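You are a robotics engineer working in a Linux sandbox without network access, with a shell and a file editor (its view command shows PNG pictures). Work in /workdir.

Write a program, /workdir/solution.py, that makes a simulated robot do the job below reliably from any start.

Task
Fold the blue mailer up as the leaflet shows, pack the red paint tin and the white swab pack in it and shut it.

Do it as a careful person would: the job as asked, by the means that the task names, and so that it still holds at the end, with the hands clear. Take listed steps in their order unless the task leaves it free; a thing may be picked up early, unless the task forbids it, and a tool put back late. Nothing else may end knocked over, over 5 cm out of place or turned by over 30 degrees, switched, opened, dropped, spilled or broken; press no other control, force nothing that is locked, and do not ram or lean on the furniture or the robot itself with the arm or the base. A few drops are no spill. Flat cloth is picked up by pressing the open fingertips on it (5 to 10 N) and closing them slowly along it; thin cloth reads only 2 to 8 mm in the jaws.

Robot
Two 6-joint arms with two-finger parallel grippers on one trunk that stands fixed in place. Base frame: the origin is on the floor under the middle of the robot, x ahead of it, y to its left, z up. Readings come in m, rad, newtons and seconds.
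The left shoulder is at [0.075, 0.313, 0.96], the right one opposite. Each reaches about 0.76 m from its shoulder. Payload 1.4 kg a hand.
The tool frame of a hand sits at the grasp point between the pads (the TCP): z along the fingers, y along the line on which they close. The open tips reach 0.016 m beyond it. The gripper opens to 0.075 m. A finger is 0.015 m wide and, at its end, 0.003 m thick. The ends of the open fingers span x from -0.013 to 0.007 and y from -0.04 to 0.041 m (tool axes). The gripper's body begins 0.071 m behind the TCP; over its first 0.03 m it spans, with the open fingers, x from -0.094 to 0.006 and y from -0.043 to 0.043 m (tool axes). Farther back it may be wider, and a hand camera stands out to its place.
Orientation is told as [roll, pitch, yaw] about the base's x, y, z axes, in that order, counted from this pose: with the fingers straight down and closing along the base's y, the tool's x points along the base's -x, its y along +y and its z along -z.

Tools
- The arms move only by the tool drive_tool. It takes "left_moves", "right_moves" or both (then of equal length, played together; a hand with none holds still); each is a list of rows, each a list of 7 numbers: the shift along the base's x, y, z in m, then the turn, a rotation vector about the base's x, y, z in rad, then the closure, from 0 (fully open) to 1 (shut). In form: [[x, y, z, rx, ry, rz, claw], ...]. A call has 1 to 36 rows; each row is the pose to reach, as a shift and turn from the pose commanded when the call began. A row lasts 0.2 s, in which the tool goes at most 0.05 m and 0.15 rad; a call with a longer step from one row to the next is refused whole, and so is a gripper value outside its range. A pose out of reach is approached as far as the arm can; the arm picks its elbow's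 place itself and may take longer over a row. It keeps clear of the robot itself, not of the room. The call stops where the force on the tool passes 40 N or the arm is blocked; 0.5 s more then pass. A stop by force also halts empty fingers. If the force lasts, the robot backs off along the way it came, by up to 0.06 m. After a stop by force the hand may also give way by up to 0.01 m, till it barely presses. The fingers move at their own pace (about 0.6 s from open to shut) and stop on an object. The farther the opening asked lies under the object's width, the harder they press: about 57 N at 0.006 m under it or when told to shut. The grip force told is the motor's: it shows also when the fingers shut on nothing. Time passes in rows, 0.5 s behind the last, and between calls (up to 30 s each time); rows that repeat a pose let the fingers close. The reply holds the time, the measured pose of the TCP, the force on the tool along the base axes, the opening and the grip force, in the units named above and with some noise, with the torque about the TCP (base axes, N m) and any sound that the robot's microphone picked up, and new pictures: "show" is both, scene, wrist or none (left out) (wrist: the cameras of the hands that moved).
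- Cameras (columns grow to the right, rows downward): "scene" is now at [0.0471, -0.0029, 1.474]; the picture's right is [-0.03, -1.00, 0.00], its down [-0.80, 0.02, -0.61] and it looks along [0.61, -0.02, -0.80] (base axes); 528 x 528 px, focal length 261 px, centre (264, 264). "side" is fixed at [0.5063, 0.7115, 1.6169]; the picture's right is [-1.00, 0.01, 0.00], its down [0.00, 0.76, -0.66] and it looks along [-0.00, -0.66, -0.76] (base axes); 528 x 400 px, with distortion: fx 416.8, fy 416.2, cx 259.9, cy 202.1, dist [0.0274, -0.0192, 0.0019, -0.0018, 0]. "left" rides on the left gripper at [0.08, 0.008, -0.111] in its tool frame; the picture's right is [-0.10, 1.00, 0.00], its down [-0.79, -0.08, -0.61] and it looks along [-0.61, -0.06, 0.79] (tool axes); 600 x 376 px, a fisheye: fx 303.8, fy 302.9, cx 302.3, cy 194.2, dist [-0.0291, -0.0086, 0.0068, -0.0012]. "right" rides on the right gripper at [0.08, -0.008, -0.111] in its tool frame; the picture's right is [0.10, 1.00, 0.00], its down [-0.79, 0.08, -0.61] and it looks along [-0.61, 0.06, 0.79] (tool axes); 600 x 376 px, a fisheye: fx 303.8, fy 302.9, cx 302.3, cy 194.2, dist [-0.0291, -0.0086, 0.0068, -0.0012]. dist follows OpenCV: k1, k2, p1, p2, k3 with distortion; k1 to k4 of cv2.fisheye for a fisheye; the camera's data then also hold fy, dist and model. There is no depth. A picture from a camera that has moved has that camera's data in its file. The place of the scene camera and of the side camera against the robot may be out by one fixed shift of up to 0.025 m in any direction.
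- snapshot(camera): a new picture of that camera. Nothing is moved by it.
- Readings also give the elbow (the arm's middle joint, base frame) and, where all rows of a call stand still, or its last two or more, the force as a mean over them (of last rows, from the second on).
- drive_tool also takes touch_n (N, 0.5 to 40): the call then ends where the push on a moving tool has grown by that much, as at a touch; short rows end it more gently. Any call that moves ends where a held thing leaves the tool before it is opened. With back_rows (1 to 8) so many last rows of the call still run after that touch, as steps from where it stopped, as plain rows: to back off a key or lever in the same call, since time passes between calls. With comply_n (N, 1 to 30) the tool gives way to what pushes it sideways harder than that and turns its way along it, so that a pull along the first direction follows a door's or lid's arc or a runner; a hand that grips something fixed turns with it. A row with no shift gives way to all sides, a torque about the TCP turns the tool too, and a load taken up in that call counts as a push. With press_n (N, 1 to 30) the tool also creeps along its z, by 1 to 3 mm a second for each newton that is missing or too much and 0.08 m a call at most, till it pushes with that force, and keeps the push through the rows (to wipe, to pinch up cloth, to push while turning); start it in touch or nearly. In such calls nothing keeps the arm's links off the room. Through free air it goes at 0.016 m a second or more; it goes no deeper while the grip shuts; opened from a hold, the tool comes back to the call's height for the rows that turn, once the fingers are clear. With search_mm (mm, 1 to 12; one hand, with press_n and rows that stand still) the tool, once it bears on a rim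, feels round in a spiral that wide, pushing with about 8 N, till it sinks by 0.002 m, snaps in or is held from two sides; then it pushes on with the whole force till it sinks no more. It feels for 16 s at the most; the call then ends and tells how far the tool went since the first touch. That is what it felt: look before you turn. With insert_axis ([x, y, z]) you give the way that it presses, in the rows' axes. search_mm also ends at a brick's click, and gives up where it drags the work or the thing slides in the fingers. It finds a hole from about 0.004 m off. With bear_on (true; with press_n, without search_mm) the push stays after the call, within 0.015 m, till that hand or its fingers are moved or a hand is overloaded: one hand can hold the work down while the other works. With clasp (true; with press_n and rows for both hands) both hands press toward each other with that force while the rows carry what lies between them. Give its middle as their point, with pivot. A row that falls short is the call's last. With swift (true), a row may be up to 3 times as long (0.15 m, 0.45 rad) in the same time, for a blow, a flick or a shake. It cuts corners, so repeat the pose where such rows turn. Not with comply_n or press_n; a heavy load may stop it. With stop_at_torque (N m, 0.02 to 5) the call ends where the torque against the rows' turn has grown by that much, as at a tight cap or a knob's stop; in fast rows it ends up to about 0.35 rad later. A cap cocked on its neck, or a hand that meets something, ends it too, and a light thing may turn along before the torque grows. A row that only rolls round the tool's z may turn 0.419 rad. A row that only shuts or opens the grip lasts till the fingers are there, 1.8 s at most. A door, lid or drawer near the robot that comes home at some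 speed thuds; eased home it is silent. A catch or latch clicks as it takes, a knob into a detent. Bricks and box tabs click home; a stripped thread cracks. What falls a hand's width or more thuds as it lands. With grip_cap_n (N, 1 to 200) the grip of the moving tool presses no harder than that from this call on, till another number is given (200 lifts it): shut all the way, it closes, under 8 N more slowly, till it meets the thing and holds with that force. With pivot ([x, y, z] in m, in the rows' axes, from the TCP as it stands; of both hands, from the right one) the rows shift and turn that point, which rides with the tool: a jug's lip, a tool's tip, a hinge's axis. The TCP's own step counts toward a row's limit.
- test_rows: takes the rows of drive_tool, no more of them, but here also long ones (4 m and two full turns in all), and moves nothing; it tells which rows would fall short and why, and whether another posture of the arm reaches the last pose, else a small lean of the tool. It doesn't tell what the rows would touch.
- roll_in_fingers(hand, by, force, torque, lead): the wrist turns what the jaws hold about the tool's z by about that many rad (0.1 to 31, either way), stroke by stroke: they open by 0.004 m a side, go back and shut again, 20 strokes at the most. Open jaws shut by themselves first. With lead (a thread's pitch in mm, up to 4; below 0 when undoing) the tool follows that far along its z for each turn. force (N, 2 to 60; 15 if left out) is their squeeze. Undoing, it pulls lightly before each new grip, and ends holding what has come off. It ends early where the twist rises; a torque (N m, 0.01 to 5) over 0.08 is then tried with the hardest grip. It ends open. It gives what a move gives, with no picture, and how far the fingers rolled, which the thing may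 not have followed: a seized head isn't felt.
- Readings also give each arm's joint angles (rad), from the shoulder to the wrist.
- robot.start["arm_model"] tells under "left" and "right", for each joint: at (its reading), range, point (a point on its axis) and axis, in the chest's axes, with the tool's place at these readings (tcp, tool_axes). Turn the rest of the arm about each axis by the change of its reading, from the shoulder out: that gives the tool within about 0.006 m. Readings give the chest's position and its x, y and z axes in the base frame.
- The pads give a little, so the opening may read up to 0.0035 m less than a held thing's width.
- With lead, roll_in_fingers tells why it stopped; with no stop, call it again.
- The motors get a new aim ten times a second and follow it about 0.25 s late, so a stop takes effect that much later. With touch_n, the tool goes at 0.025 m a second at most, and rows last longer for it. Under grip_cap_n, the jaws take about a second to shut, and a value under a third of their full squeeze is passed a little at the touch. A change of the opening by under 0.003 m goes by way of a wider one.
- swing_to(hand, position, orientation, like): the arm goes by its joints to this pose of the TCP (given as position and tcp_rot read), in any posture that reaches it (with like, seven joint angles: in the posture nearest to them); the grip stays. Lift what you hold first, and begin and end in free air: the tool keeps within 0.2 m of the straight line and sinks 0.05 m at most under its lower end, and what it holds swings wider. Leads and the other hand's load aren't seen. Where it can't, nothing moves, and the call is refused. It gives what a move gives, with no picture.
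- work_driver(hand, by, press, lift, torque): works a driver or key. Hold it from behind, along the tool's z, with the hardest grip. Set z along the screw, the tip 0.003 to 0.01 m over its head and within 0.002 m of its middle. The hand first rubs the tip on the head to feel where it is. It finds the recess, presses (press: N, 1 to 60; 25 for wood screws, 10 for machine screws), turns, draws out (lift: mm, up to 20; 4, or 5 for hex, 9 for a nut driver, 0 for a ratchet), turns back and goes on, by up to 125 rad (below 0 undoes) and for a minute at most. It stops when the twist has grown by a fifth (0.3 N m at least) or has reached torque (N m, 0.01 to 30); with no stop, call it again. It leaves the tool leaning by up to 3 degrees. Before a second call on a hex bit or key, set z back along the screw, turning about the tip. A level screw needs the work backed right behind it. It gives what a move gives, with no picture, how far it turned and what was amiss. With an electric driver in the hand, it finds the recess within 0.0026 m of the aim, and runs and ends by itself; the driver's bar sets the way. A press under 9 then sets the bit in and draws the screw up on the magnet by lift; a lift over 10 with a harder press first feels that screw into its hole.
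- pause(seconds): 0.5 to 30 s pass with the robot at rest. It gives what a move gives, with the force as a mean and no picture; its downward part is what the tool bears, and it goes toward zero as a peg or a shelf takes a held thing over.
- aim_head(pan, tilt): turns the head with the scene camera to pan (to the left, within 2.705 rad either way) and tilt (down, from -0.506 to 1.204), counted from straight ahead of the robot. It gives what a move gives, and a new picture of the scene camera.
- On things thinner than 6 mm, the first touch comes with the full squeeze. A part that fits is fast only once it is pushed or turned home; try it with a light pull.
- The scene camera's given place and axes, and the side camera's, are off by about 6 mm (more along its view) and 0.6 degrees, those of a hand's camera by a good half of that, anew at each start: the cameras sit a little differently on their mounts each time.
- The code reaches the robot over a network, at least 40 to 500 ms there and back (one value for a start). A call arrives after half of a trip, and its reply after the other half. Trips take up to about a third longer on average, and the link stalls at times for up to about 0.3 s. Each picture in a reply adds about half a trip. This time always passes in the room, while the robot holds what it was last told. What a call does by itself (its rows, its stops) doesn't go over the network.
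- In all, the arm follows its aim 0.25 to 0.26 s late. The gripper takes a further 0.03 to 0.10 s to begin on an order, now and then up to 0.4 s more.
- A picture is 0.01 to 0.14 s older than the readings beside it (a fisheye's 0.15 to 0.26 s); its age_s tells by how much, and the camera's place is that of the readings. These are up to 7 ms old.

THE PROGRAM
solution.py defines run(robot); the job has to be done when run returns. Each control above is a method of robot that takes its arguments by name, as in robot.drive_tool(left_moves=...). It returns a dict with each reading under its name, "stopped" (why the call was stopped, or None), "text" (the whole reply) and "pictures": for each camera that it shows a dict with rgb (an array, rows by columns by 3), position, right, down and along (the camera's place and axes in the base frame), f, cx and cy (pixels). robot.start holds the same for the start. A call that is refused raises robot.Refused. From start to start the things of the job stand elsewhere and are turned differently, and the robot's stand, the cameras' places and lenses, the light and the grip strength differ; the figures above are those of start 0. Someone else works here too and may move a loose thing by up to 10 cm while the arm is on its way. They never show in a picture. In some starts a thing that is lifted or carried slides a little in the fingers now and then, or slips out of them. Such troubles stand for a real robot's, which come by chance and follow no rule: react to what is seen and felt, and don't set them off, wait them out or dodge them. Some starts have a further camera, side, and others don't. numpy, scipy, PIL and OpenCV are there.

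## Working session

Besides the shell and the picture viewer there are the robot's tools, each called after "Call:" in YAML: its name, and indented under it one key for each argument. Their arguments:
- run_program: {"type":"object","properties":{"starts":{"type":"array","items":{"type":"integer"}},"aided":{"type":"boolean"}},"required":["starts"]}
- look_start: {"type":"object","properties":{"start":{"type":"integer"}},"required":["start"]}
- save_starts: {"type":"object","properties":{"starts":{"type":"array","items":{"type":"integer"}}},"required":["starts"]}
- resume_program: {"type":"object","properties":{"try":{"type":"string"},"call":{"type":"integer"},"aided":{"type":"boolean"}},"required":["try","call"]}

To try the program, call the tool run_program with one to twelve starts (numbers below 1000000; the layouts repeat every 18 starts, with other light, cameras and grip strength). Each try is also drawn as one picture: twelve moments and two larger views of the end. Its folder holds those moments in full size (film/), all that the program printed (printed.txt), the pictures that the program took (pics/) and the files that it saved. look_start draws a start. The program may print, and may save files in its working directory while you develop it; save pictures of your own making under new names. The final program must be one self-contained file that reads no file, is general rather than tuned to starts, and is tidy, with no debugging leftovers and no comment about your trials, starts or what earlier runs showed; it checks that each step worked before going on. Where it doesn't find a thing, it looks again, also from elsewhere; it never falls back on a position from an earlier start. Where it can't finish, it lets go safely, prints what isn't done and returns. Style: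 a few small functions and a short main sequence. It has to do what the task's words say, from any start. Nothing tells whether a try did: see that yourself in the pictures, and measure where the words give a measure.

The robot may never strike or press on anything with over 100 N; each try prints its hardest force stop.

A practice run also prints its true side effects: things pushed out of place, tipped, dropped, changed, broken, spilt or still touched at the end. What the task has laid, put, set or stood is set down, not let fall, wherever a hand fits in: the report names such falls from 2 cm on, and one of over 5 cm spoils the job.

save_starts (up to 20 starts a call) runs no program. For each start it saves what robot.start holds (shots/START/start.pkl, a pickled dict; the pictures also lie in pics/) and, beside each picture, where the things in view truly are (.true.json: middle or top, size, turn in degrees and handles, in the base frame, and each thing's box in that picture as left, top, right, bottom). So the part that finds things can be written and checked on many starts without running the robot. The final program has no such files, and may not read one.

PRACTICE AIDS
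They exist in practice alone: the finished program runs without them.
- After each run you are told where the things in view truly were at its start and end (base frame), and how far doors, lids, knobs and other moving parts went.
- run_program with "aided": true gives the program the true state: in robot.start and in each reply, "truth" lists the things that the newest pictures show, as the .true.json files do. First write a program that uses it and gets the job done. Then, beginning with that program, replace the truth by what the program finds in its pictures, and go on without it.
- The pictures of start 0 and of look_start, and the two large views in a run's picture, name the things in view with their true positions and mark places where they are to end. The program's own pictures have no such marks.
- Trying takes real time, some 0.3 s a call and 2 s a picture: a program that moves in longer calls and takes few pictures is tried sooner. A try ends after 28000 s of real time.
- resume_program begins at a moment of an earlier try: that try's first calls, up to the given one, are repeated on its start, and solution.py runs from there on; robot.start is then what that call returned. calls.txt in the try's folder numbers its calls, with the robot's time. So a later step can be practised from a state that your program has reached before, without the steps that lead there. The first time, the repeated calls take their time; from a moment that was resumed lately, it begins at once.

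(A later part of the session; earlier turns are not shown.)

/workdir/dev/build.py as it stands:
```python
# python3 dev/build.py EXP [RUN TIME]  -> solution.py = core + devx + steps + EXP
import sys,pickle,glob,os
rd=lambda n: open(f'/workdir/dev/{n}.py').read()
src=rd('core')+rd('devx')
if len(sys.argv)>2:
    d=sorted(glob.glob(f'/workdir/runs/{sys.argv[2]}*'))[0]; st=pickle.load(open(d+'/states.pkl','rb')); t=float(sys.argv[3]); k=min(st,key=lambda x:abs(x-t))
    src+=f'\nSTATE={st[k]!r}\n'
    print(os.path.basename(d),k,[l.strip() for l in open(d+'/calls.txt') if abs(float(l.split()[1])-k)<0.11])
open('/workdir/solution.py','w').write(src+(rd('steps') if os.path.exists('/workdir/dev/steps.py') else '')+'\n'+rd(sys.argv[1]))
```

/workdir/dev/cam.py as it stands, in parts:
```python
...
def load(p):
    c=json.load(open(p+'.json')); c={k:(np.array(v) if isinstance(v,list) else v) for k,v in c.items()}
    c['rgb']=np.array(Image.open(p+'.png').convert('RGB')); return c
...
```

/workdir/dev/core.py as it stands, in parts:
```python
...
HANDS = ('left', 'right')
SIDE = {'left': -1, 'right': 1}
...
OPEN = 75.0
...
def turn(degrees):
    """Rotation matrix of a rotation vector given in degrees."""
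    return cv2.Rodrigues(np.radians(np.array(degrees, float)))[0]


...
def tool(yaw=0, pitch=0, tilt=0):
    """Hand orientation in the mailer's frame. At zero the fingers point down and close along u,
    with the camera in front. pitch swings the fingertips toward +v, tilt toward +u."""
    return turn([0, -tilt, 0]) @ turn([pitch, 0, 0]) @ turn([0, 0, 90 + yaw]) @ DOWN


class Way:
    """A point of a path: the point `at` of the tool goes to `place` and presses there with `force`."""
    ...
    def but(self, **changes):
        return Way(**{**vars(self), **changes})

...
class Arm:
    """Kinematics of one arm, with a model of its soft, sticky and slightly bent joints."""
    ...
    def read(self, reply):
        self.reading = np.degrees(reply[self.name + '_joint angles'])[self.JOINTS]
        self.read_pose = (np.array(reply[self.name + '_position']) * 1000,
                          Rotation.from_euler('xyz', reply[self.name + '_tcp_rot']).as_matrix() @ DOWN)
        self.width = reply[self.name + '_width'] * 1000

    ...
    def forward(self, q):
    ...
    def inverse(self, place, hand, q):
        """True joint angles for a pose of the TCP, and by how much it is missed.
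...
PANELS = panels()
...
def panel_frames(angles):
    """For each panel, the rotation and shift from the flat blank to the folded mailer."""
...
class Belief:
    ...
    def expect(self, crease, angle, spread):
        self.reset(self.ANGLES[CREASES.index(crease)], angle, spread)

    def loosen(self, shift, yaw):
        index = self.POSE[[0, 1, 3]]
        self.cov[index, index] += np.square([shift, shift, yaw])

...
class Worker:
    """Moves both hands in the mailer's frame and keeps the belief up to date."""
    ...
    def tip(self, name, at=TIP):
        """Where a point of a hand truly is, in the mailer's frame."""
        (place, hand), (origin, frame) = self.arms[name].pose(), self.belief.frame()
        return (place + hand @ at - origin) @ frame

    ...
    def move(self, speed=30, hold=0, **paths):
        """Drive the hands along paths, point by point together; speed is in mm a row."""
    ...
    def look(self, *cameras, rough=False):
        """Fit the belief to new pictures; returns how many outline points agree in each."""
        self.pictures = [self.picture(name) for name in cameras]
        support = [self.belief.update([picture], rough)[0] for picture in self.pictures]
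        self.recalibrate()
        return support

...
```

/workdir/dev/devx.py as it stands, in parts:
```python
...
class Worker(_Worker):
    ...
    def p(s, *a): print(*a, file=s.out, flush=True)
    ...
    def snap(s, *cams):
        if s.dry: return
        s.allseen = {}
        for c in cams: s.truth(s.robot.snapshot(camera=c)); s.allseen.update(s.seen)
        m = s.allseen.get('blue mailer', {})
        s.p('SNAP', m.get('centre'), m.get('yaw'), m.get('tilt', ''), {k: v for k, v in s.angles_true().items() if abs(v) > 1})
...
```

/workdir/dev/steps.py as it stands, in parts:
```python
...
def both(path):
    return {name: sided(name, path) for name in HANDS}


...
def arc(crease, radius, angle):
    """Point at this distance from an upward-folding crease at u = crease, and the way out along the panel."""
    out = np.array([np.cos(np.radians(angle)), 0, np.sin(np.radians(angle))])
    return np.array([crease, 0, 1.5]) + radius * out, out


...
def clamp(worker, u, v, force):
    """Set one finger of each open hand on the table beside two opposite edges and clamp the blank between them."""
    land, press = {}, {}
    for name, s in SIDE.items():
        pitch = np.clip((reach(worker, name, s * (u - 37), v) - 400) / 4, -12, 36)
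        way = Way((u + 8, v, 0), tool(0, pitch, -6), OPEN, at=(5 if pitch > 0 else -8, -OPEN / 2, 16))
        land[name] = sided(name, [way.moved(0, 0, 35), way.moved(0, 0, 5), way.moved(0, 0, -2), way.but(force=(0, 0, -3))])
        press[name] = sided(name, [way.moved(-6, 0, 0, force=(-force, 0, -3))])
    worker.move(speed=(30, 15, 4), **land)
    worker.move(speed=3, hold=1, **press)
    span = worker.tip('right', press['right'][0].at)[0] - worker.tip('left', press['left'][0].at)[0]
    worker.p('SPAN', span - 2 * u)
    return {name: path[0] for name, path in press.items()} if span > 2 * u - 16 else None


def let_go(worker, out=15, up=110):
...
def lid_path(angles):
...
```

Call:
resume_program:
  try: "027_start10"
  call: 19
  aided: true

```text
start 10: the program ran to its end; ended at 71 s after 33 calls; force stops 0; side effects: none; picture: runs/029_start10/film.png
truly, at the start (base frame, m): blue mailer middle [0.344, -0.004, 0.741], turned -76.0 degrees; red paint tin middle [0.382, 0.308, 0.749], turned 156.0 degrees; blue mailer inside top [0.348, -0.003, 0.743], turned -76.0 degrees; white swab pack middle [0.27, -0.332, 0.75], turned -10.0 degrees; blue mailer right wall top middle [0.385, -0.166, 0.741], turned to 0.0 degrees (shut 90.0, open 0.0); blue mailer right inner wall middle [0.394, -0.2, 0.741], turned to 0.0 degrees (shut 90.0, open 0.0); blue mailer right outer wall middle [0.376, -0.131, 0.741], turned to -0.0 degrees (shut 90.0, open 0.0); blue mailer right front ear middle [0.287, -0.144, 0.741], turned to -0.0 degrees (shut 90.0, open 0.0); blue mailer right back ear middle [0.461, -0.1, 0.741], turned to 0.0 degrees (shut 90.0, open 0.0); blue mailer left front ear middle [0.227, 0.091, 0.741], turned to -0.0 degrees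 (shut 90.0, open 0.0); blue mailer left outer wall middle [0.312, 0.123, 0.741], turned to -0.0 degrees (shut 90.0, open 0.0); blue mailer left wall top middle [0.303, 0.157, 0.741], turned to 0.0 degrees (shut 90.0, open 0.0); blue mailer front wall middle [0.256, -0.027, 0.741], turned to 0.0 degrees (shut 90.0, open 0.0); blue mailer left inner wall middle [0.294, 0.192, 0.741], turned to 0.0 degrees (shut 90.0, open 0.0); blue mailer left back ear middle [0.402, 0.135, 0.741], turned to 0.0 degrees (shut 90.0, open 0.0); blue mailer back wall middle [0.433, 0.018, 0.741], turned to -0.0 degrees (shut 90.0, open 0.0)
truly, at the end (base frame, m): blue mailer middle [0.285, 0.007, 0.741], turned -89.0 degrees; red paint tin middle [0.382, 0.308, 0.749], turned 156.0 degrees; blue mailer inside top [0.289, 0.007, 0.743], turned -89.0 degrees; white swab pack middle [0.27, -0.332, 0.75], turned -10.0 degrees; blue mailer right lid wing middle [0.468, -0.102, 0.743], turned to 3.3 degrees (shut 90.0, open 0.0); blue mailer left lid wing middle [0.465, 0.121, 0.743], turned to 3.4 degrees (shut 90.0, open 0.0); blue mailer lid middle [0.466, 0.01, 0.742], turned to 0.0 degrees (shut 90.0, open 0.0); blue mailer tuck flap middle [0.552, 0.011, 0.742], turned to 0.0 degrees (shut 90.0, open 0.0); blue mailer back wall middle [0.376, 0.008, 0.741], turned to 0.0 degrees (shut 90.0, open 0.0); blue mailer right back ear middle [0.376, -0.113, 0.742], turned to 0.3 degrees (shut 90.0, open 0.0); blue mailer left back ear middle [0.373, 0.13, 0.742], turned to 0.8 degrees (shut 90.0, open 0.0); blue mailer right outer wall middle [0.286, -0.124, 0.742], turned to 0.1 degrees (shut 90.0, open 0.0); blue mailer left outer wall middle [0.283, 0.138, 0.742], turned to 0.3 degrees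 (shut 90.0, open 0.0); blue mailer right wall top middle [0.287, -0.16, 0.742], turned to -0.1 degrees (shut 90.0, open 0.0); blue mailer left wall top middle [0.282, 0.174, 0.742], turned to 0.2 degrees (shut 90.0, open 0.0); blue mailer right inner wall middle [0.287, -0.195, 0.742], turned to -0.1 degrees (shut 90.0, open 0.0)
truly, parts that move: blue mailer right wall top turns from 90 (shut) to 0 (open) degrees: 0 at the start, -0.1 to 0 on the way, -0.1 at the end; blue mailer right inner wall turns from 90 (shut) to 0 (open) degrees: 0 at the start, -0.1 to 0 on the way, -0.1 at the end; blue mailer right outer wall turns from 90 (shut) to 0 (open) degrees: -0 at the start, -0 to 0.1 on the way, 0.1 at the end; blue mailer right front ear turns from 90 (shut) to 0 (open) degrees: -0 at the start, -0 to -0 on the way, -0 at the end; blue mailer right back ear turns from 90 (shut) to 0 (open) degrees: 0 at the start, 0 to 0.3 on the way, 0.3 at the end; blue mailer left front ear turns from 90 (shut) to 0 (open) degrees: -0 at the start, -0 to -0 on the way, 0 at the end; blue mailer left outer wall turns from 90 (shut) to 0 (open) degrees: -0 at the start, -0 to 0.3 on the way, 0.3 at the end; blue mailer left wall top turns from 90 (shut) to 0 (open) degrees: 0 at the start, 0 to 0.2 on the way, 0.2 at the end
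```

```bash
cd /workdir; cat $(ls -d runs/* | tail -1)/out.txt | cut -c1-260; python3 dev/mon.py last 3 0.9 right@0,2,4,5,7,9
```

```text
t=37.9 l at [-150.9  193.7   -1.7] err [-0.8 -1.2 -1.7] F [-2.1 -2.8 -4.2] w74.9 
t=37.9 r at [149.5 194.6   2.7] err [-0.4 -0.5  2.7] F [ 1.3 -1.5 -5.9] w74.9 
t=39.7 l at [-132.4  188.4   -1.7] err [11.7 -6.4 -1.7] F [ 8.6  2.5 -2.3] w75.0 
t=39.7 r at [145.3 192.2   2. ] err [ 1.5 -3.1  1.8] F [-8.9 -0.6 -3. ] w75.0 
SPAN -6.266217285733092
SNAP [0.289, -0.001, 0.742] -90.0 0 {}
t=41.7 l at [-134.8  185.6    1. ] err [ 9.4 -9.1 -0.9] F [ 7.8 -0.9  1.6] w75.0 
t=41.7 r at [142.2 189.9   0. ] err [-1.5 -5.5 -2.3] F [-8.8 -1.3  1.2] w75.0 
SNAP [0.286, 0.001, 0.742] -90.0 0 {'left wing': 2.4}
t=44.8 l at [-135.6  184.5    2.5] err [  8.5 -10.2  -3.4] F [ 6.9 -1.4  2.7] w75.0 
t=44.8 r at [141.8 188.4   3.1] err [-2.  -7.1 -3.2] F [-9.2  2.8  1.3] w75.0 
SNAP [0.285, 0.002, 0.742] -90.0 0 {'right wing': 1.9, 'left wing': 2.9}
t=47.7 l at [-135.8  185.     7.9] err [ 8.4 -9.6 -2. ] F [ 8.3 -1.9  1.8] w75.0 
t=47.7 r at [141.7 188.6   6.5] err [-2.1 -6.8 -3.8] F [-7.9 -0.   2.3] w75.0 
SNAP [0.285, 0.002, 0.743] -90.0 1 {'right wing': 1.9, 'left wing': 4.7}
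t=50.9 l at [-136.4  184.6   10.8] err [  7.8 -10.1  -3.1] F [ 7.  -0.7  0.7] w75.0 
t=50.9 r at [141.3 188.2  10. ] err [-2.5 -7.2 -4.3] F [-8.1  0.7  2.8] w75.0 
SNAP [0.285, 0.003, 0.744] -90.0 1 {'right wing': 2.8, 'left wing': 5.6}
t=53.9 l at [-136.3  184.7   14.6] err [  7.8 -10.   -3.3] F [ 6.5 -1.   2.6] w75.0 
t=53.9 r at [141.1 188.6  13.8] err [-2.6 -6.8 -4.5] F [-8.4  0.9  1.9] w75.0 
SNAP [0.285, 0.003, 0.745] -90.0 2 {'right wing': 3.9, 'left wing': 6.9}
t=57.0 l at [-136.9  184.2   18.4] err [  7.2 -10.5  -3.5] F [ 8.2 -0.2  1.4] w75.0 
t=57.0 r at [140.2 188.   19. ] err [-3.6 -7.4 -3.3] F [-9.2  0.5  1.6] w75.0 
SNAP [0.284, 0.003, 0.745] -90.0 2 {'right wing': 8.2, 'left wing': 9.9}
t=59.9 l at [-136.9  184.1   22. ] err [  7.2 -10.6  -3.9] F [ 6.9 -0.4  1.8] w75.0 
t=59.9 r at [140.  188.3  22.5] err [-3.7 -7.1 -3.8] F [-8.3  0.4  1.6] w75.0 
SNAP [0.285, 0.003, 0.746] -90.0 2 {'right wing': 10.1, 'left wing': 11.7}
t=63.1 l at [-136.7  185.    26. ] err [ 7.5 -9.7 -3.9] F [ 7.5 -1.   2.2] w75.0 
t=63.1 r at [138.7 188.9  27.9] err [-5.  -6.5 -2.4] F [-9.4  2.9  1.1] w75.0 
SNAP [0.286, 0.003, 0.747] -90.0 3 {'left wing': 13.9, 'right wing': 13.9}
t=66.3 l at [-136.4  185.4   30.3] err [ 7.7 -9.3 -3.6] F [ 6.7 -0.9  2.3] w75.0 
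t=66.3 r at [137.6 189.   31.7] err [-6.2 -6.4 -2.5] F [-7.1  1.1  2. ] w75.0 
SNAP [0.286, 0.004, 0.746] -90.0 2 {'right wing': 17.7, 'left wing': 18.8}
t=69.3 l at [-92.  192.4  42.4] err [52.1 -2.2  4.5] F [-1.8 -2.1  1.5] w75.0 
t=69.3 r at [ 88.6 189.3  44. ] err [-55.2  -6.1   5.7] F [-0.  -0.6  0.8] w75.0 
SNAP [0.285, 0.007, 0.741] -89.0 0 {'right wing': 3.3, 'left wing': 3.4}
```

View /workdir/pics/a.png

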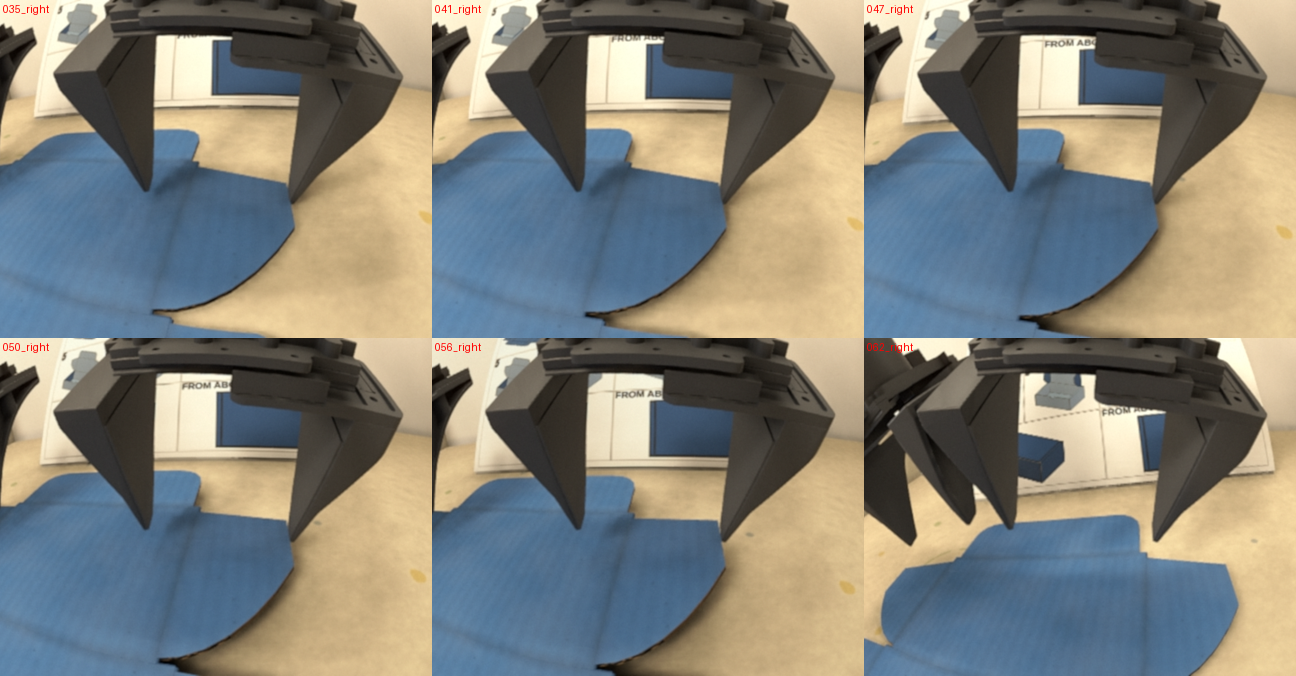

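```bash
cd /workdir
python3 - <<'E'
s=open('dev/steps.py').read()
s=s.replace("way = Way((u + 8, v, 0), tool(0, pitch, -6), OPEN, at=(5 if pitch > 0 else -8, -OPEN / 2, 16))","way = Way((u + 8, v, 0), tool(0, pitch, -7), 46, at=(5 if pitch > 0 else -8, -23, 16))")
open('dev/steps.py','w').write(s)
E
cat > dev/e8.py <<'E'
def run(robot):
    w=Worker(robot); B=w.belief
    held = clamp(w, 142, 195, 16)
    w.snap('scene')
    for group in ((0,5,10),(15,20),(25,30),(35,40),(45,50),(55,60)):
        paths = {name: [] for name in HANDS}
        for angle in group:
            edge, out = arc(87, 55, angle)
            inward = np.array([-out[2], 0, out[0]])
            for name, s in SIDE.items():
                paths[name].append(held[name].but(place=(edge + [2, 195, -1.5]) * [s, 1, 1], force=(-16 * out + min(2.5, angle / 8) * inward) * [s, 1, 1]))
        w.move(speed=4, **paths)
        w.snap('scene', 'right')
    let_go(w, 30, 60); w.snap('scene', 'right')
E
python3 dev/build.py e8 027 32.5
```

```text
027_start10 32.5 ['16 32.5 s drive_tool']
```

Call:
resume_program:
  try: "027_start10"
  call: 19
  aided: true

```text
start 10: the program ran to its end; ended at 66 s after 24 calls; force stops 0; side effects: none; picture: runs/030_start10/film.png
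truly, at the start (base frame, m): blue mailer middle [0.344, -0.004, 0.741], turned -76.0 degrees; red paint tin middle [0.382, 0.308, 0.749], turned 156.0 degrees; blue mailer inside top [0.348, -0.003, 0.743], turned -76.0 degrees; white swab pack middle [0.27, -0.332, 0.75], turned -10.0 degrees; blue mailer right wall top middle [0.385, -0.166, 0.741], turned to 0.0 degrees (shut 90.0, open 0.0); blue mailer right inner wall middle [0.394, -0.2, 0.741], turned to 0.0 degrees (shut 90.0, open 0.0); blue mailer right outer wall middle [0.376, -0.131, 0.741], turned to -0.0 degrees (shut 90.0, open 0.0); blue mailer right front ear middle [0.287, -0.144, 0.741], turned to -0.0 degrees (shut 90.0, open 0.0); blue mailer right back ear middle [0.461, -0.1, 0.741], turned to 0.0 degrees (shut 90.0, open 0.0); blue mailer left front ear middle [0.227, 0.091, 0.741], turned to -0.0 degrees (shut 90.0, open 0.0); blue mailer left outer wall middle [0.312, 0.123, 0.741], turned to -0.0 degrees (shut 90.0, open 0.0); blue mailer left wall top middle [0.303, 0.157, 0.741], turned to 0.0 degrees (shut 90.0, open 0.0); blue mailer front wall middle [0.256, -0.027, 0.741], turned to 0.0 degrees (shut 90.0, open 0.0); blue mailer left inner wall middle [0.294, 0.192, 0.741], turned to 0.0 degrees (shut 90.0, open 0.0); blue mailer left back ear middle [0.402, 0.135, 0.741], turned to 0.0 degrees (shut 90.0, open 0.0); blue mailer back wall middle [0.433, 0.018, 0.741], turned to -0.0 degrees (shut 90.0, open 0.0)
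truly, at the end (base frame, m): blue mailer middle [0.26, 0.012, 0.742], turned -91.0 degrees; red paint tin middle [0.382, 0.308, 0.749], turned 156.0 degrees; blue mailer inside top [0.264, 0.012, 0.743], turned -91.0 degrees; white swab pack middle [0.27, -0.332, 0.75], turned -10.0 degrees; blue mailer right lid wing middle [0.44, -0.103, 0.742], turned to 0.4 degrees (shut 90.0, open 0.0); blue mailer left lid wing middle [0.444, 0.119, 0.745], turned to 8.3 degrees (shut 90.0, open 0.0); blue mailer right back ear middle [0.348, -0.111, 0.742], turned to 0.3 degrees (shut 90.0, open 0.0); blue mailer left back ear middle [0.352, 0.131, 0.742], turned to 0.1 degrees (shut 90.0, open 0.0); blue mailer lid middle [0.441, 0.008, 0.742], turned to -0.0 degrees (shut 90.0, open 0.0); blue mailer tuck flap middle [0.528, 0.007, 0.742], turned to 0.1 degrees (shut 90.0, open 0.0); blue mailer back wall middle [0.352, 0.01, 0.742], turned to -0.0 degrees (shut 90.0, open 0.0); blue mailer right outer wall middle [0.258, -0.119, 0.742], turned to 0.1 degrees (shut 90.0, open 0.0); blue mailer right wall top middle [0.257, -0.155, 0.742], turned to 0.0 degrees (shut 90.0, open 0.0); blue mailer right inner wall middle [0.256, -0.19, 0.742], turned to -0.0 degrees (shut 90.0, open 0.0); blue mailer left outer wall middle [0.262, 0.143, 0.742], turned to 0.0 degrees (shut 90.0, open 0.0); blue mailer left wall top middle [0.263, 0.179, 0.742], turned to -0.0 degrees (shut 90.0, open 0.0)
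truly, parts that move: blue mailer right wall top turns from 90 (shut) to 0 (open) degrees: 0 at the start, 0 to 0 on the way, 0 at the end; blue mailer right inner wall turns from 90 (shut) to 0 (open) degrees: 0 at the start, 0 to 0 on the way, -0 at the end; blue mailer right outer wall turns from 90 (shut) to 0 (open) degrees: -0 at the start, -0 to 0.1 on the way, 0.1 at the end; blue mailer right front ear turns from 90 (shut) to 0 (open) degrees: -0 at the start, -0 to -0 on the way, -0 at the end; blue mailer right back ear turns from 90 (shut) to 0 (open) degrees: 0 at the start, 0 to 0.3 on the way, 0.3 at the end; blue mailer left front ear turns from 90 (shut) to 0 (open) degrees: -0 at the start, -0 to -0 on the way, 0 at the end; blue mailer left outer wall turns from 90 (shut) to 0 (open) degrees: -0 at the start, -0 to -0 on the way, 0 at the end; blue mailer left wall top turns from 90 (shut) to 0 (open) degrees: 0 at the start, 0 to 0 on the way, -0 at the end
```

```bash
cd /workdir; cat $(ls -d runs/* | tail -1)/out.txt | cut -c1-260; python3 dev/mon.py last 4 0.7 right@-7:
```

```text
t=38.1 l at [-152.1  193.5   -1.5] err [-2.1 -1.4 -1.5] F [-2.9 -4.8 -3.6] w45.9 
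t=38.1 r at [149.7 195.2   2.4] err [-0.3  0.1  2.4] F [ 1.  -0.8 -5.1] w45.9 
t=40.1 l at [-137.7  179.4   -1.3] err [  6.4 -15.1  -1.2] F [18.8  2.9 -2.4] w47.5 
t=40.1 r at [137.1 188.3   1.6] err [-6.6 -7.1  1.2] F [-19.2   3.   -3.4] w47.5 
SPAN -9.245159221127892
SNAP [0.284, 0.001, 0.741] -88.0 0 {}
t=42.8 l at [-139.1  173.9    2.4] err [  4.3 -20.6  -7. ] F [17.2 -1.4  1.5] w47.5 
t=42.8 r at [136.9 178.1   0.6] err [ -6.  -17.3  -9.3] F [-17.9   0.1   1. ] w47.4 
SNAP [0.276, 0.005, 0.741] -89.0 0 {'left wing': 3.1}
t=46.1 l at [-138.4  172.7    7.7] err [  2.4 -21.9 -11. ] F [15.3 -1.1  1.3] w47.4 
t=46.1 r at [137.  165.8   1.3] err [ -3.4 -29.6 -17.8] F [-16.7   2.9   0.7] w47.4 
SNAP [0.271, 0.008, 0.742] -90.0 0 {'left wing': 8.4}
t=49.3 l at [-136.6  172.5   13.4] err [  0.  -22.1 -14.1] F [17.3 -0.4 -0.3] w47.4 
t=49.3 r at [136.6 158.5   1.8] err [  0.2 -36.8 -25.8] F [-15.7  -1.3   1.4] w47.4 
SNAP [0.268, 0.012, 0.742] -91.0 0 {'left wing': 13.2}
t=52.6 l at [-136.2  172.1   15.7] err [ -5.  -22.7 -19.6] F [15.7 -0.5 -1.7] w47.3 
t=52.6 r at [135.3 148.1   3.8] err [  4.3 -47.1 -31.7] F [-16.3   5.   -0.4] w47.2 
SNAP [0.265, 0.015, 0.742] -92.0 0 {'left wing': 15.5}
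t=55.8 l at [-134.7  172.    20.8] err [-10.4 -22.8 -21.3] F [14.4  0.6 -2.7] w47.2 
t=55.8 r at [134.8 139.8   4. ] err [ 10.6 -55.1 -38.1] F [-15.7   6.9  -1.7] w47.2 
SNAP [0.265, 0.016, 0.742] -92.0 0 {'right wing': 1.1, 'left wing': 21.5}
t=59.2 l at [-135.5  172.    17.6] err [-19.1 -22.9 -30.1] F [11.6 -6.8 -2.2] w47.1 
t=59.2 r at [134.2 139.3   5.2] err [ 17.7 -55.6 -42.3] F [-14.6   4.9  -4.6] w47.2 
SNAP [0.265, 0.016, 0.742] -92.0 0 {'right wing': 1.4, 'left wing': 17.7}
t=64.1 l at [-164.6  169.8   76.6] err [ 0.9 -2.1 -1. ] F [-0.2  0.3  1.8] w46.0 
t=64.1 r at [161.3 139.1  65.8] err [-2.8 -0.4  0.5] F [ 0.2 -1.1  2.3] w46.0 
SNAP [0.26, 0.012, 0.742] -91.0 0 {'left wing': 8.3}
```

View /workdir/pics/a.png

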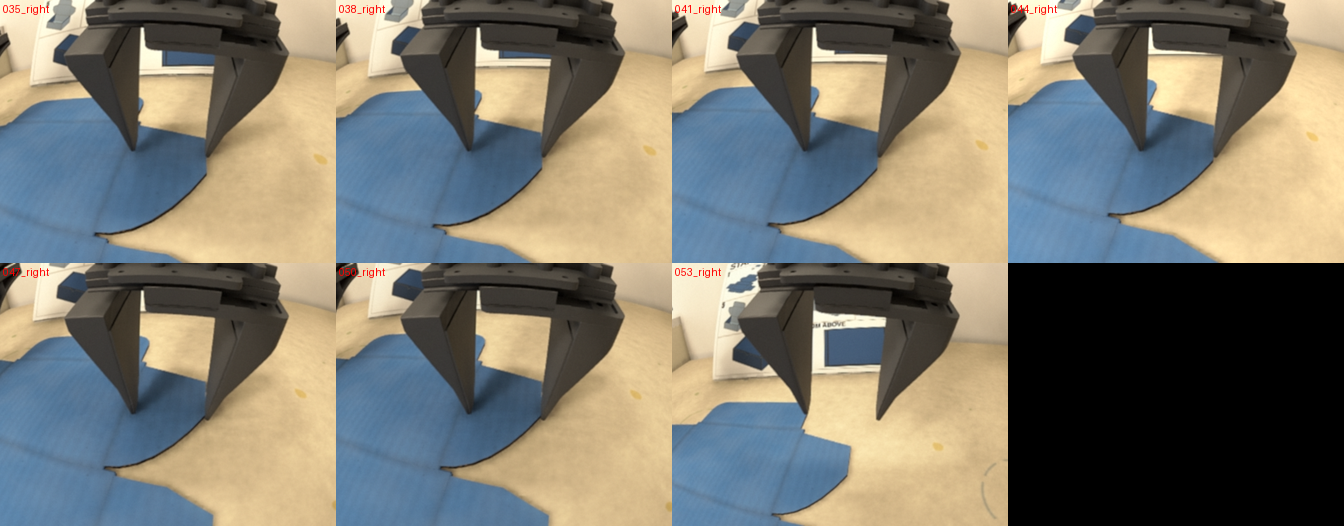

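```bash
cd /workdir
cat > dev/e8.py <<'E'
def run(robot):
    w=Worker(robot); B=w.belief
    held = clamp(w, 142, 195, 11)
    w.snap('scene')
    floor = {n: w.tip(n, held[n].at)[2] for n in HANDS}
    for i in range(9):
        now = {n: np.degrees(np.arcsin(np.clip((w.tip(n, held[n].at)[2] - floor[n]) / 55, 0, 1))) for n in HANDS}
        w.p('NOW', now)
        if min(now.values()) > 35: break
        paths = {}
        for name, s in SIDE.items():
            target = min(now[name], min(now.values()) + 5) + 10
            edge = arc(87, 55, target)[0]; out = arc(87, 55, (now[name] + target) / 2)[1]
            inward = np.array([-out[2], 0, out[0]])
            paths[name] = [held[name].but(place=(edge + [2, 195, floor[name] - 1.5]) * [s, 1, 1], force=(-11 * out + min(3, 1 + target / 8) * inward) * [s, 1, 1])]
        w.move(speed=4, **paths)
        w.snap('scene')
    let_go(w, 30, 60); w.snap('scene', 'right')
E
python3 dev/build.py e8 027 32.5
```

```text
027_start10 32.5 ['16 32.5 s drive_tool']
```

Call:
resume_program:
  try: "027_start10"
  call: 19
  aided: true

```text
start 10: the program ran to its end; ended at 63 s after 24 calls; force stops 0; side effects: none; picture: runs/031_start10/film.png
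truly, at the start (base frame, m): blue mailer middle [0.344, -0.004, 0.741], turned -76.0 degrees; red paint tin middle [0.382, 0.308, 0.749], turned 156.0 degrees; blue mailer inside top [0.348, -0.003, 0.743], turned -76.0 degrees; white swab pack middle [0.27, -0.332, 0.75], turned -10.0 degrees; blue mailer right wall top middle [0.385, -0.166, 0.741], turned to 0.0 degrees (shut 90.0, open 0.0); blue mailer right inner wall middle [0.394, -0.2, 0.741], turned to 0.0 degrees (shut 90.0, open 0.0); blue mailer right outer wall middle [0.376, -0.131, 0.741], turned to -0.0 degrees (shut 90.0, open 0.0); blue mailer right front ear middle [0.287, -0.144, 0.741], turned to -0.0 degrees (shut 90.0, open 0.0); blue mailer right back ear middle [0.461, -0.1, 0.741], turned to 0.0 degrees (shut 90.0, open 0.0); blue mailer left front ear middle [0.227, 0.091, 0.741], turned to -0.0 degrees (shut 90.0, open 0.0); blue mailer left outer wall middle [0.312, 0.123, 0.741], turned to -0.0 degrees (shut 90.0, open 0.0); blue mailer left wall top middle [0.303, 0.157, 0.741], turned to 0.0 degrees (shut 90.0, open 0.0); blue mailer front wall middle [0.256, -0.027, 0.741], turned to 0.0 degrees (shut 90.0, open 0.0); blue mailer left inner wall middle [0.294, 0.192, 0.741], turned to 0.0 degrees (shut 90.0, open 0.0); blue mailer left back ear middle [0.402, 0.135, 0.741], turned to 0.0 degrees (shut 90.0, open 0.0); blue mailer back wall middle [0.433, 0.018, 0.741], turned to -0.0 degrees (shut 90.0, open 0.0)
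truly, at the end (base frame, m): blue mailer middle [0.278, 0.011, 0.742], turned -90.0 degrees; red paint tin middle [0.382, 0.308, 0.749], turned 156.0 degrees; blue mailer inside top [0.282, 0.011, 0.743], turned -90.0 degrees; white swab pack middle [0.27, -0.332, 0.75], turned -10.0 degrees; blue mailer right lid wing middle [0.46, -0.1, 0.744], turned to 6.5 degrees (shut 90.0, open 0.0); blue mailer left lid wing middle [0.46, 0.122, 0.747], turned to 12.7 degrees (shut 90.0, open 0.0); blue mailer right back ear middle [0.368, -0.11, 0.742], turned to 0.3 degrees (shut 90.0, open 0.0); blue mailer left back ear middle [0.368, 0.133, 0.742], turned to 0.1 degrees (shut 90.0, open 0.0); blue mailer lid middle [0.459, 0.012, 0.742], turned to -0.0 degrees (shut 90.0, open 0.0); blue mailer tuck flap middle [0.546, 0.012, 0.742], turned to 0.1 degrees (shut 90.0, open 0.0); blue mailer back wall middle [0.37, 0.011, 0.742], turned to -0.0 degrees (shut 90.0, open 0.0); blue mailer right outer wall middle [0.278, -0.12, 0.742], turned to -0.0 degrees (shut 90.0, open 0.0); blue mailer right wall top middle [0.278, -0.155, 0.742], turned to -0.0 degrees (shut 90.0, open 0.0); blue mailer left outer wall middle [0.278, 0.142, 0.742], turned to 0.0 degrees (shut 90.0, open 0.0); blue mailer left wall top middle [0.278, 0.178, 0.742], turned to 0.0 degrees (shut 90.0, open 0.0); blue mailer right inner wall middle [0.278, -0.191, 0.742], turned to -0.0 degrees (shut 90.0, open 0.0)
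truly, parts that move: blue mailer right wall top turns from 90 (shut) to 0 (open) degrees: 0 at the start, 0 to 0 on the way, -0 at the end; blue mailer right inner wall turns from 90 (shut) to 0 (open) degrees: 0 at the start, 0 to 0 on the way, -0 at the end; blue mailer right outer wall turns from 90 (shut) to 0 (open) degrees: -0 at the start, -0 to -0 on the way, -0 at the end; blue mailer right front ear turns from 90 (shut) to 0 (open) degrees: -0 at the start, -0 to -0 on the way, -0 at the end; blue mailer right back ear turns from 90 (shut) to 0 (open) degrees: 0 at the start, 0 to 0.3 on the way, 0.3 at the end; blue mailer left front ear turns from 90 (shut) to 0 (open) degrees: -0 at the start, -0 to -0 on the way, 0 at the end; blue mailer left outer wall turns from 90 (shut) to 0 (open) degrees: -0 at the start, -0 to -0 on the way, 0 at the end; blue mailer left wall top turns from 90 (shut) to 0 (open) degrees: 0 at the start, 0 to 0 on the way, 0 at the end
```

```bash
cd /workdir; cat $(ls -d runs/* | tail -1)/out.txt | cut -c1-260
```

```text
t=38.1 l at [-152.1  193.5   -1.5] err [-2.1 -1.4 -1.5] F [-2.9 -4.8 -3.6] w45.9 
t=38.1 r at [149.7 195.2   2.4] err [-0.3  0.1  2.4] F [ 1.  -0.8 -5.1] w45.9 
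t=39.8 l at [-135.8  187.4   -1.8] err [ 8.3 -7.3 -1.7] F [12.2  1.8 -2.8] w46.9 
t=39.8 r at [140.3 191.2   0.8] err [-3.5 -4.1  0.5] F [-14.3   5.3  -4.6] w47.1 
SPAN -7.9454178040725765
SNAP [0.289, 0.0, 0.742] -89.0 0 {}
NOW {'left': np.float64(0.0), 'right': np.float64(0.0)}
t=42.1 l at [-140.3  183.6    9. ] err [  3.1 -10.9   1.4] F [10.8 -2.2  2.4] w47.0 
t=42.1 r at [136.  188.3  11.5] err [-6.9 -7.2  0.8] F [-12.5  -0.3   2.8] w47.0 
SNAP [0.285, 0.005, 0.746] -89.0 2 {}
NOW {'left': np.float64(11.31286944702581), 'right': np.float64(11.272502935689918)}
t=44.4 l at [-138.9  183.8   14.4] err [  1.5 -10.8  -3.6] F [10.7 -2.2  1.2] w47.0 
t=44.4 r at [137.7 181.2  14.2] err [ -2.3 -14.2  -6.8] F [-12.8   3.9   1.5] w47.0 
SNAP [0.282, 0.009, 0.748] -90.0 3 {}
NOW {'left': np.float64(17.167535498091404), 'right': np.float64(14.148697844036883)}
t=46.5 l at [-139.3  181.5   16.4] err [ -1.3 -13.1  -6.8] F [10.6 -1.5  1.8] w46.9 
t=46.5 r at [136.8 178.5  14.8] err [ -2.1 -16.9  -8.8] F [-11.4   0.2   1.6] w46.9 
SNAP [0.278, 0.009, 0.742] -90.0 0 {'right wing': 14.6, 'left wing': 17.8}
NOW {'left': np.float64(19.367997908432848), 'right': np.float64(14.784355626033507)}
t=48.4 l at [-136.8  180.4   18.1] err [  0.3 -14.3  -7. ] F [11.4 -1.3 -0.5] w47.0 
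t=48.4 r at [134.1 177.5  14.8] err [ -4.6 -17.9  -9.3] F [-11.   -0.2   1. ] w47.0 
SNAP [0.278, 0.009, 0.742] -90.0 0 {'right wing': 14.8, 'left wing': 20.0}
NOW {'left': np.float64(21.202706292741937), 'right': np.float64(14.791701932104319)}
t=50.3 l at [-135.6  182.2   22.3] err [  1.3 -12.5  -3.1] F [10.3 -1.1 -0.2] w46.9 
t=50.3 r at [134.  177.7  15.2] err [ -4.7 -17.7  -8.9] F [-10.6   0.    0.6] w47.0 
SNAP [0.279, 0.01, 0.742] -91.0 0 {'right wing': 15.0, 'left wing': 24.6}
NOW {'left': np.float64(25.987631804018736), 'right': np.float64(15.256205142908348)}
t=52.2 l at [-134.4  182.    24.7] err [  2.2 -12.7  -1.2] F [12.   2.3 -1.6] w46.9 
t=52.2 r at [133.9 178.   17. ] err [ -4.6 -17.5  -7.5] F [-10.7  -0.2  -0.7] w46.9 
SNAP [0.279, 0.01, 0.742] -91.0 0 {'right wing': 16.7, 'left wing': 27.6}
NOW {'left': np.float64(28.76951405302745), 'right': np.float64(17.187268412251562)}
t=54.1 l at [-133.4  182.    26.1] err [  2.3 -12.7  -1.4] F [12.  -1.3 -2.2] w46.9 
t=54.1 r at [133.4 178.5  18.8] err [ -4.3 -17.   -7.4] F [-11.    1.9   0.2] w46.9 
SNAP [0.279, 0.01, 0.742] -91.0 0 {'right wing': 18.7, 'left wing': 29.0}
NOW {'left': np.float64(30.42858030389261), 'right': np.float64(19.104700033900635)}
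t=56.0 l at [-133.1  182.    26.2] err [  1.5 -12.7  -2.8] F [11.4 -1.  -2.7] w46.9 
t=56.0 r at [133.2 177.9  20. ] err [ -3.6 -17.5  -7.8] F [-11.8   1.4   0.2] w47.0 
SNAP [0.279, 0.01, 0.742] -91.0 0 {'right wing': 20.1, 'left wing': 29.3}
NOW {'left': np.float64(30.57123488271106), 'right': np.float64(20.49309455024039)}
t=58.0 l at [-133.2  182.    27.1] err [  0.6 -12.8  -3. ] F [12.1 -1.3 -2.9] w46.9 
t=58.0 r at [132.8 178.7  21.9] err [ -3.3 -16.7  -7. ] F [-10.8  -0.2  -0.5] w47.0 
SNAP [0.279, 0.01, 0.742] -90.0 0 {'right wing': 21.3, 'left wing': 30.3}
t=61.0 l at [-163.5  180.5   84.9] err [-0.2 -1.4 -2.1] F [-0.1 -0.4  2.1] w46.0 
t=61.0 r at [161.  178.6  81.1] err [-1.8 -0.3 -1. ] F [-0.2  0.9  2.1] w46.0 
SNAP [0.278, 0.011, 0.742] -90.0 0 {'right wing': 6.5, 'left wing': 12.7}
```

```bash
cd /workdir
tail -3 runs/031_start10/calls.txt
cat > dev/e9.py <<'E'
def run(robot):
    w=Worker(robot); B=w.belief
    if w.dry: w.move(**both([Way((160,180,80),tool(0,15,-7),46)]))
    for n in HANDS: B.expect(n+' wing', 10, 5)
    B.loosen(10,2); w.look('left','right',rough=True)
    hold = tool(-50, 0, 25)
    first = tool(0, 25, -50); at=(6,-3,16)
    w.move(speed=(30, 10, 4),
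                left=[Way((-50, -5, 60), hold, 0), Way((-50, -5, 6), hold, 0), Way((-50, -5, 4), hold, 0), Way((-50, -5, 5), hold, 0, (0, 0, -12))],
                right=[Way((156, 190, 40), first, 0, at=at), Way((156, 190, 5), first, 0, at=at), Way((156, 190, 0), first, 0, at=at), Way((156, 190, 0), first, 0, (0,0,-1.5), at)])
    w.snap('left', 'right')
    w.move(speed=5, right=[Way((125, 190, 0), first, 0, (-1.5,0,-1), at)])
    w.snap('left', 'right')
    path = lid_path(range(10, 111, 10))
    for part in (path[:2], path[2:4], path[4:7], path[7:9], path[9:]):
        w.move(speed=12, right=part); w.snap('left', 'right', 'scene')
    w.move(speed=15, right=[way.but(force=(0, 0, 0)) for way in lid_path(range(100, 30, -10))]); w.snap('left', 'right','scene')
E
python3 dev/build.py e9 031 61; python3 dev/dry.py 10 c x=285 | grep -v 'right wing -\?[0-9]*\]$'
```

```text
41 61.0 s drive_tool
42 61.5 s snapshot
43 62.3 s snapshot
031_start10 61.0 ['41 61.0 s drive_tool']
time 22
leg 13 {'r': [100, 105, 108]} {'back': 70} [r tip/right wing -8] [r finger/right wing -13] [l body/lid -0]
leg 14 {'r': [100, 86, 115]} {'back': 80} [l body/lid -13] [r tip/right wing -7] [r finger/right wing -13] [l finger/lid -2] [l body/left wing 4]
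leg 15 {'r': [100, 66, 118]} {'back': 90} [l finger/lid -13] [l body/lid -13] [l body/left wing -12] [r tip/right wing -5] [r finger/right wing -13] [l body/tuck -1]
leg 16 {'r': [100, 45, 117]} {'back': 100} [l finger/back 3] [l finger/lid -13] [l body/lid -13] [l body/tuck -12] [l body/left wing -13] [r tip/right wing -4] [r finger/right wing -12] [r plate 13]
leg 17 {'r': [88, 28, 105]} {'back': 110} [l finger/back -3] [l finger/lid -13] [l body/lid -13] [l body/tuck -12] [l body/left wing -13] [r tip/right wing -4] [r finger/right wing -9] [r plate 0] [l finger/left wing 1] [l cam/left wing -7]
leg 18 {'r': [100, 45, 117]} {'back': 100} [l finger/back -1] [l finger/lid -13] [l finger/left wing 5] [l body/lid -13] [l body/tuck -12] [l body/left wing -13] [r tip/right wing -4] [r finger/right wing -9] [r plate 13]
```

```bash
cd /workdir; cat > dev/post.py <<'E'
# posture search helper: from post import *
import pickle,numpy as np,cv2,itertools,sys
exec(open('/workdir/dev/core.py').read()); exec(open('/workdir/dev/steps.py').read())
np.set_printoptions(precision=1,suppress=True,linewidth=200)
START=pickle.load(open('/workdir/shots/10/start.pkl','rb')); ARM={h:Arm(h,START) for h in HANDS}
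_c={}
def cloud(gap):
    if gap in _c: return _c[gap]
    Z=np.arange(16,-72,-4.); zs=[-80,-55,-37,-12,16]; P={}
    pts=np.array([(x,s*(gap/2+y),z) for z in Z for x in np.linspace(6,np.interp(z,zs,[-94,-94,-55,-30,-9]),3+int((16-z)/6)) for y in (0,np.interp(z,zs,[27,27,17,8,3])) for s in (-1,1)])
    P['tip']=pts[pts[:,2]>-5]; P['finger']=pts[pts[:,2]<=-5]
    box=lambda x,y,z,d=8: np.array([(a,b,c) for a in np.linspace(*x,2+int((x[1]-x[0])/d)) for b in np.linspace(*y,2+int((y[1]-y[0])/d)) for c in np.linspace(*z,2+int((z[1]-z[0])/d)) if a in x or b in y or c in z])
    P['body']=np.r_[box((-94,6),(-50,50),(-101,-71)),box((-80,-8),(-36,36),(-230,-101),12)]
    P['cam']=np.r_[box((62,100),(-26,26),(-140,-102)),box((-8,62),(-15,15),(-128,-108))]
    _c[gap]=P; return P
SD={}
for n,p in PANELS.items():
    m=np.zeros((800,800),np.uint8); cv2.fillPoly(m,[np.round(np.array(p[3])+400).astype(np.int32)],1)
    SD[n]=cv2.distanceTransform(1-m,cv2.DIST_L2,5)
def dist(pts,frames,skip=()):
    out={'table':pts[:,2].min()}
    for n,(rot,shift) in frames.items():
        if n in skip: continue
        q=(pts-shift)@rot; ij=np.clip(np.round(q[:,:2]+400).astype(int),0,799); d=SD[n][ij[:,1],ij[:,0]]; ins=q[d==0,2]
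        out[n]=-min(ins.max(),-ins.min())-1.5 if len(ins) and ins.max()>0>ins.min() else np.hypot(d,q[:,2]).min()-1.5
    return out
def check(h,way,states,x0,y0=0,parts=('finger','body','cam'),skip=()):
    """worst clearances of a posture"""
    o=np.array([x0,y0,740.]); fr=turn([0,0,-90]); p=way.place-way.hand@way.at; res={}
    C={k:v@way.hand.T+p for k,v in cloud(way.gap).items()}
    for st in states:
        F=st if 'base' in st else panel_frames(st)
        for k in parts:
            for n,d in dist(C[k],F,skip).items():
                if k=='finger': d=d*2 if d>0 else d
                res[k+'/'+n]=min(res.get(k+'/'+n,99),d)
    wp=np.concatenate(list(C.values()))@fr.T+o; pl=wp[wp[:,2]<925]; res['plate']=pl[:,0].min()-165 if len(pl) else 99
    a=ARM[h]; q,miss=a.inverse(o+fr@p,fr@way.hand,np.array([-15*-SIDE[h],70,90,40,90,0.]) if 0 else a.reading)
    m=np.minimum(q-a.range[:,0],a.range[:,1]-q); m[2]=q[2]-40
    res['joint%d'%m.argmin()]=m.min()*2-miss*5
    _,_,_,ax=a.forward(q); res['sing']=2*(np.degrees(np.arccos(abs(ax[5]@ax[2])))-12)
    return res
def show(res,n=4): return ' '.join(f'[{k} {v:.0f}]' for k,v in sorted(res.items(),key=lambda kv:kv[1])[:n])
def search(h,mk,grid,states,xs,top=6,**kw):
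    states=[panel_frames(s) for s in states]; out=[]
    for g in itertools.product(*grid):
        res={}
        for x0 in xs:
            for k,v in check(h,mk(*g),states if x0==xs[0] else [],x0,**kw).items(): res[k]=min(v,res.get(k,99))
        out.append((min(res.values()),g,res))
    for s,g,res in sorted(out,key=lambda t:-t[0])[:top]: print(round(s),g,show(res))
E
cat > /tmp/q.py <<'E'
import sys; sys.path.insert(0,'/workdir/dev')
from post import *
print(ARM['left'].range)
for top,x in ((110,290),(135,290),(135,370),(150,370)):
  print(top,x)
  search('left',lambda u,v,y,p,t: Way((u,v,6),tool(y,p,t)),[(-85,),(-10,-25),(-60,-40,-20,0,20,40,60),(-15,0,15,30,45),(35,45,55,62)],[{'back':a,'left wing':10} for a in (90,top-15,top)],[x],top=4)
E
time python3 /tmp/q.py
```

```text
[[-148.  173.]
 [ -88.  118.]
 [   2.  175.]
 [ -88.   88.]
 [   2.  178.]
 [-118.  118.]]
110 290
-1 (-85, -10, 60, 15, 35) [body/left wing -1] [plate 5] [body/left inner 12] [body/table 15]
-5 (-85, -25, 40, 0, 45) [body/left inner -5] [finger/left inner -3] [body/left wing -2] [body/table -2]
-10 (-85, -25, 60, 15, 35) [plate -10] [body/left wing 11] [body/left inner 12] [body/table 15]
-12 (-85, -10, 60, 15, 45) [body/left inner -12] [finger/left inner -11] [body/table -9] [finger/table -8]
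135 290
-12 (-85, -25, 60, 15, 45) [body/left inner -12] [body/left wing -11] [finger/left inner -11] [plate -10]
-13 (-85, -10, 60, 0, 45) [finger/left inner -13] [cam/left wing -11] [body/left inner -11] [finger/table -10]
-15 (-85, -10, 60, 15, 45) [finger/left wing -15] [body/left inner -12] [finger/left inner -11] [body/table -9]
-16 (-85, -10, 40, 15, 45) [finger/left wing -16] [plate -16] [body/left wing -14] [finger/left back ear -6]
135 370
-9 (-85, -10, 60, 45, 35) [body/left wing -9] [body/table -2] [plate 2] [joint3 6]
-10 (-85, -25, 20, 30, 55) [body/left wing -10] [body/left inner 2] [body/table 5] [body/left top 12]
-12 (-85, -25, 20, 15, 55) [body/left wing -12] [body/left inner -3] [body/table -0] [finger/left wing 5]
-12 (-85, -25, 60, 15, 45) [body/left inner -12] [body/left wing -11] [finger/left inner -11] [body/table -9]
150 370
-15 (-85, -10, 20, 30, 62) [finger/left wing -15] [body/left inner -15] [body/table -12] [body/left wing -7]
-18 (-85, -10, 0, 30, 62) [finger/left wing -18] [body/left wing -16] [body/left inner -5] [body/table -4]
-19 (-85, -25, 20, 15, 62) [body/left inner -19] [finger/left wing -18] [body/table -16] [finger/left inner -6]
-20 (-85, -25, 20, 30, 55) [finger/left wing -20] [body/left wing -10] [body/left inner 2] [body/table 5]
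real	0m21.672s
user	0m21.731s
sys	0m0.108s
```

```bash
cd /workdir; cat > dev/e9.py <<'E'
def run(robot):
    w=Worker(robot); B=w.belief
    if w.dry: w.move(**both([Way((160,180,80),tool(0,15,-7),46)]))
    for n in HANDS: B.expect(n+' wing', 10, 5)
    B.loosen(10,2); w.look('left','right',rough=True)
    hold = tool(60, 10, 33); hat=(6,0,16)
    first = tool(0, 25, -50); at=(6,-3,16)
    w.move(speed=(30, 10, 4),
                left=[Way((-80, 0, 60), hold, 0), Way((-80, 0, 10), hold, 0), Way((-80, 0, 5), hold, 0), Way((-80, 0, 6), hold, 0, (0, 0, -16))],
                right=[Way((156, 190, 40), first, 0, at=at), Way((156, 190, 5), first, 0, at=at), Way((156, 190, 0), first, 0, at=at), Way((156, 190, 0), first, 0, (0,0,-1.5), at)])
    w.snap('scene', 'right')
    w.move(speed=5, right=[Way((125, 190, 0), first, 0, (-1.5,0,-1), at)])
    w.snap('scene', 'right')
    path = lid_path(range(10, 101, 10))
    for part in (path[:2], path[2:4], path[4:6], path[6:8], path[8:]):
        w.move(speed=12, right=part); w.snap('right', 'scene')
    w.move(speed=15, right=[way.but(force=(0, 0, 0)) for way in lid_path(range(90, 20, -10))]); w.snap('right','scene')
E
python3 dev/build.py e9 031 61; python3 dev/dry.py 10 c x=285 | sed 's/\[r [a-z]*\/right wing -\?[0-9]*\]//g' | grep '\]$'
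```

```text
031_start10 61.0 ['41 61.0 s drive_tool']
leg 4 {'l': [-80, 0, 5], 'r': [156, 190, 0]} {} [l tip/base -3]
leg 5 {'l': [-80, 0, 6], 'r': [156, 190, 0]} {} [l tip/base -3]
leg 16 {'r': [100, 45, 117]} {'back': 100}   [l body/left wing -3] [r plate 13]
```

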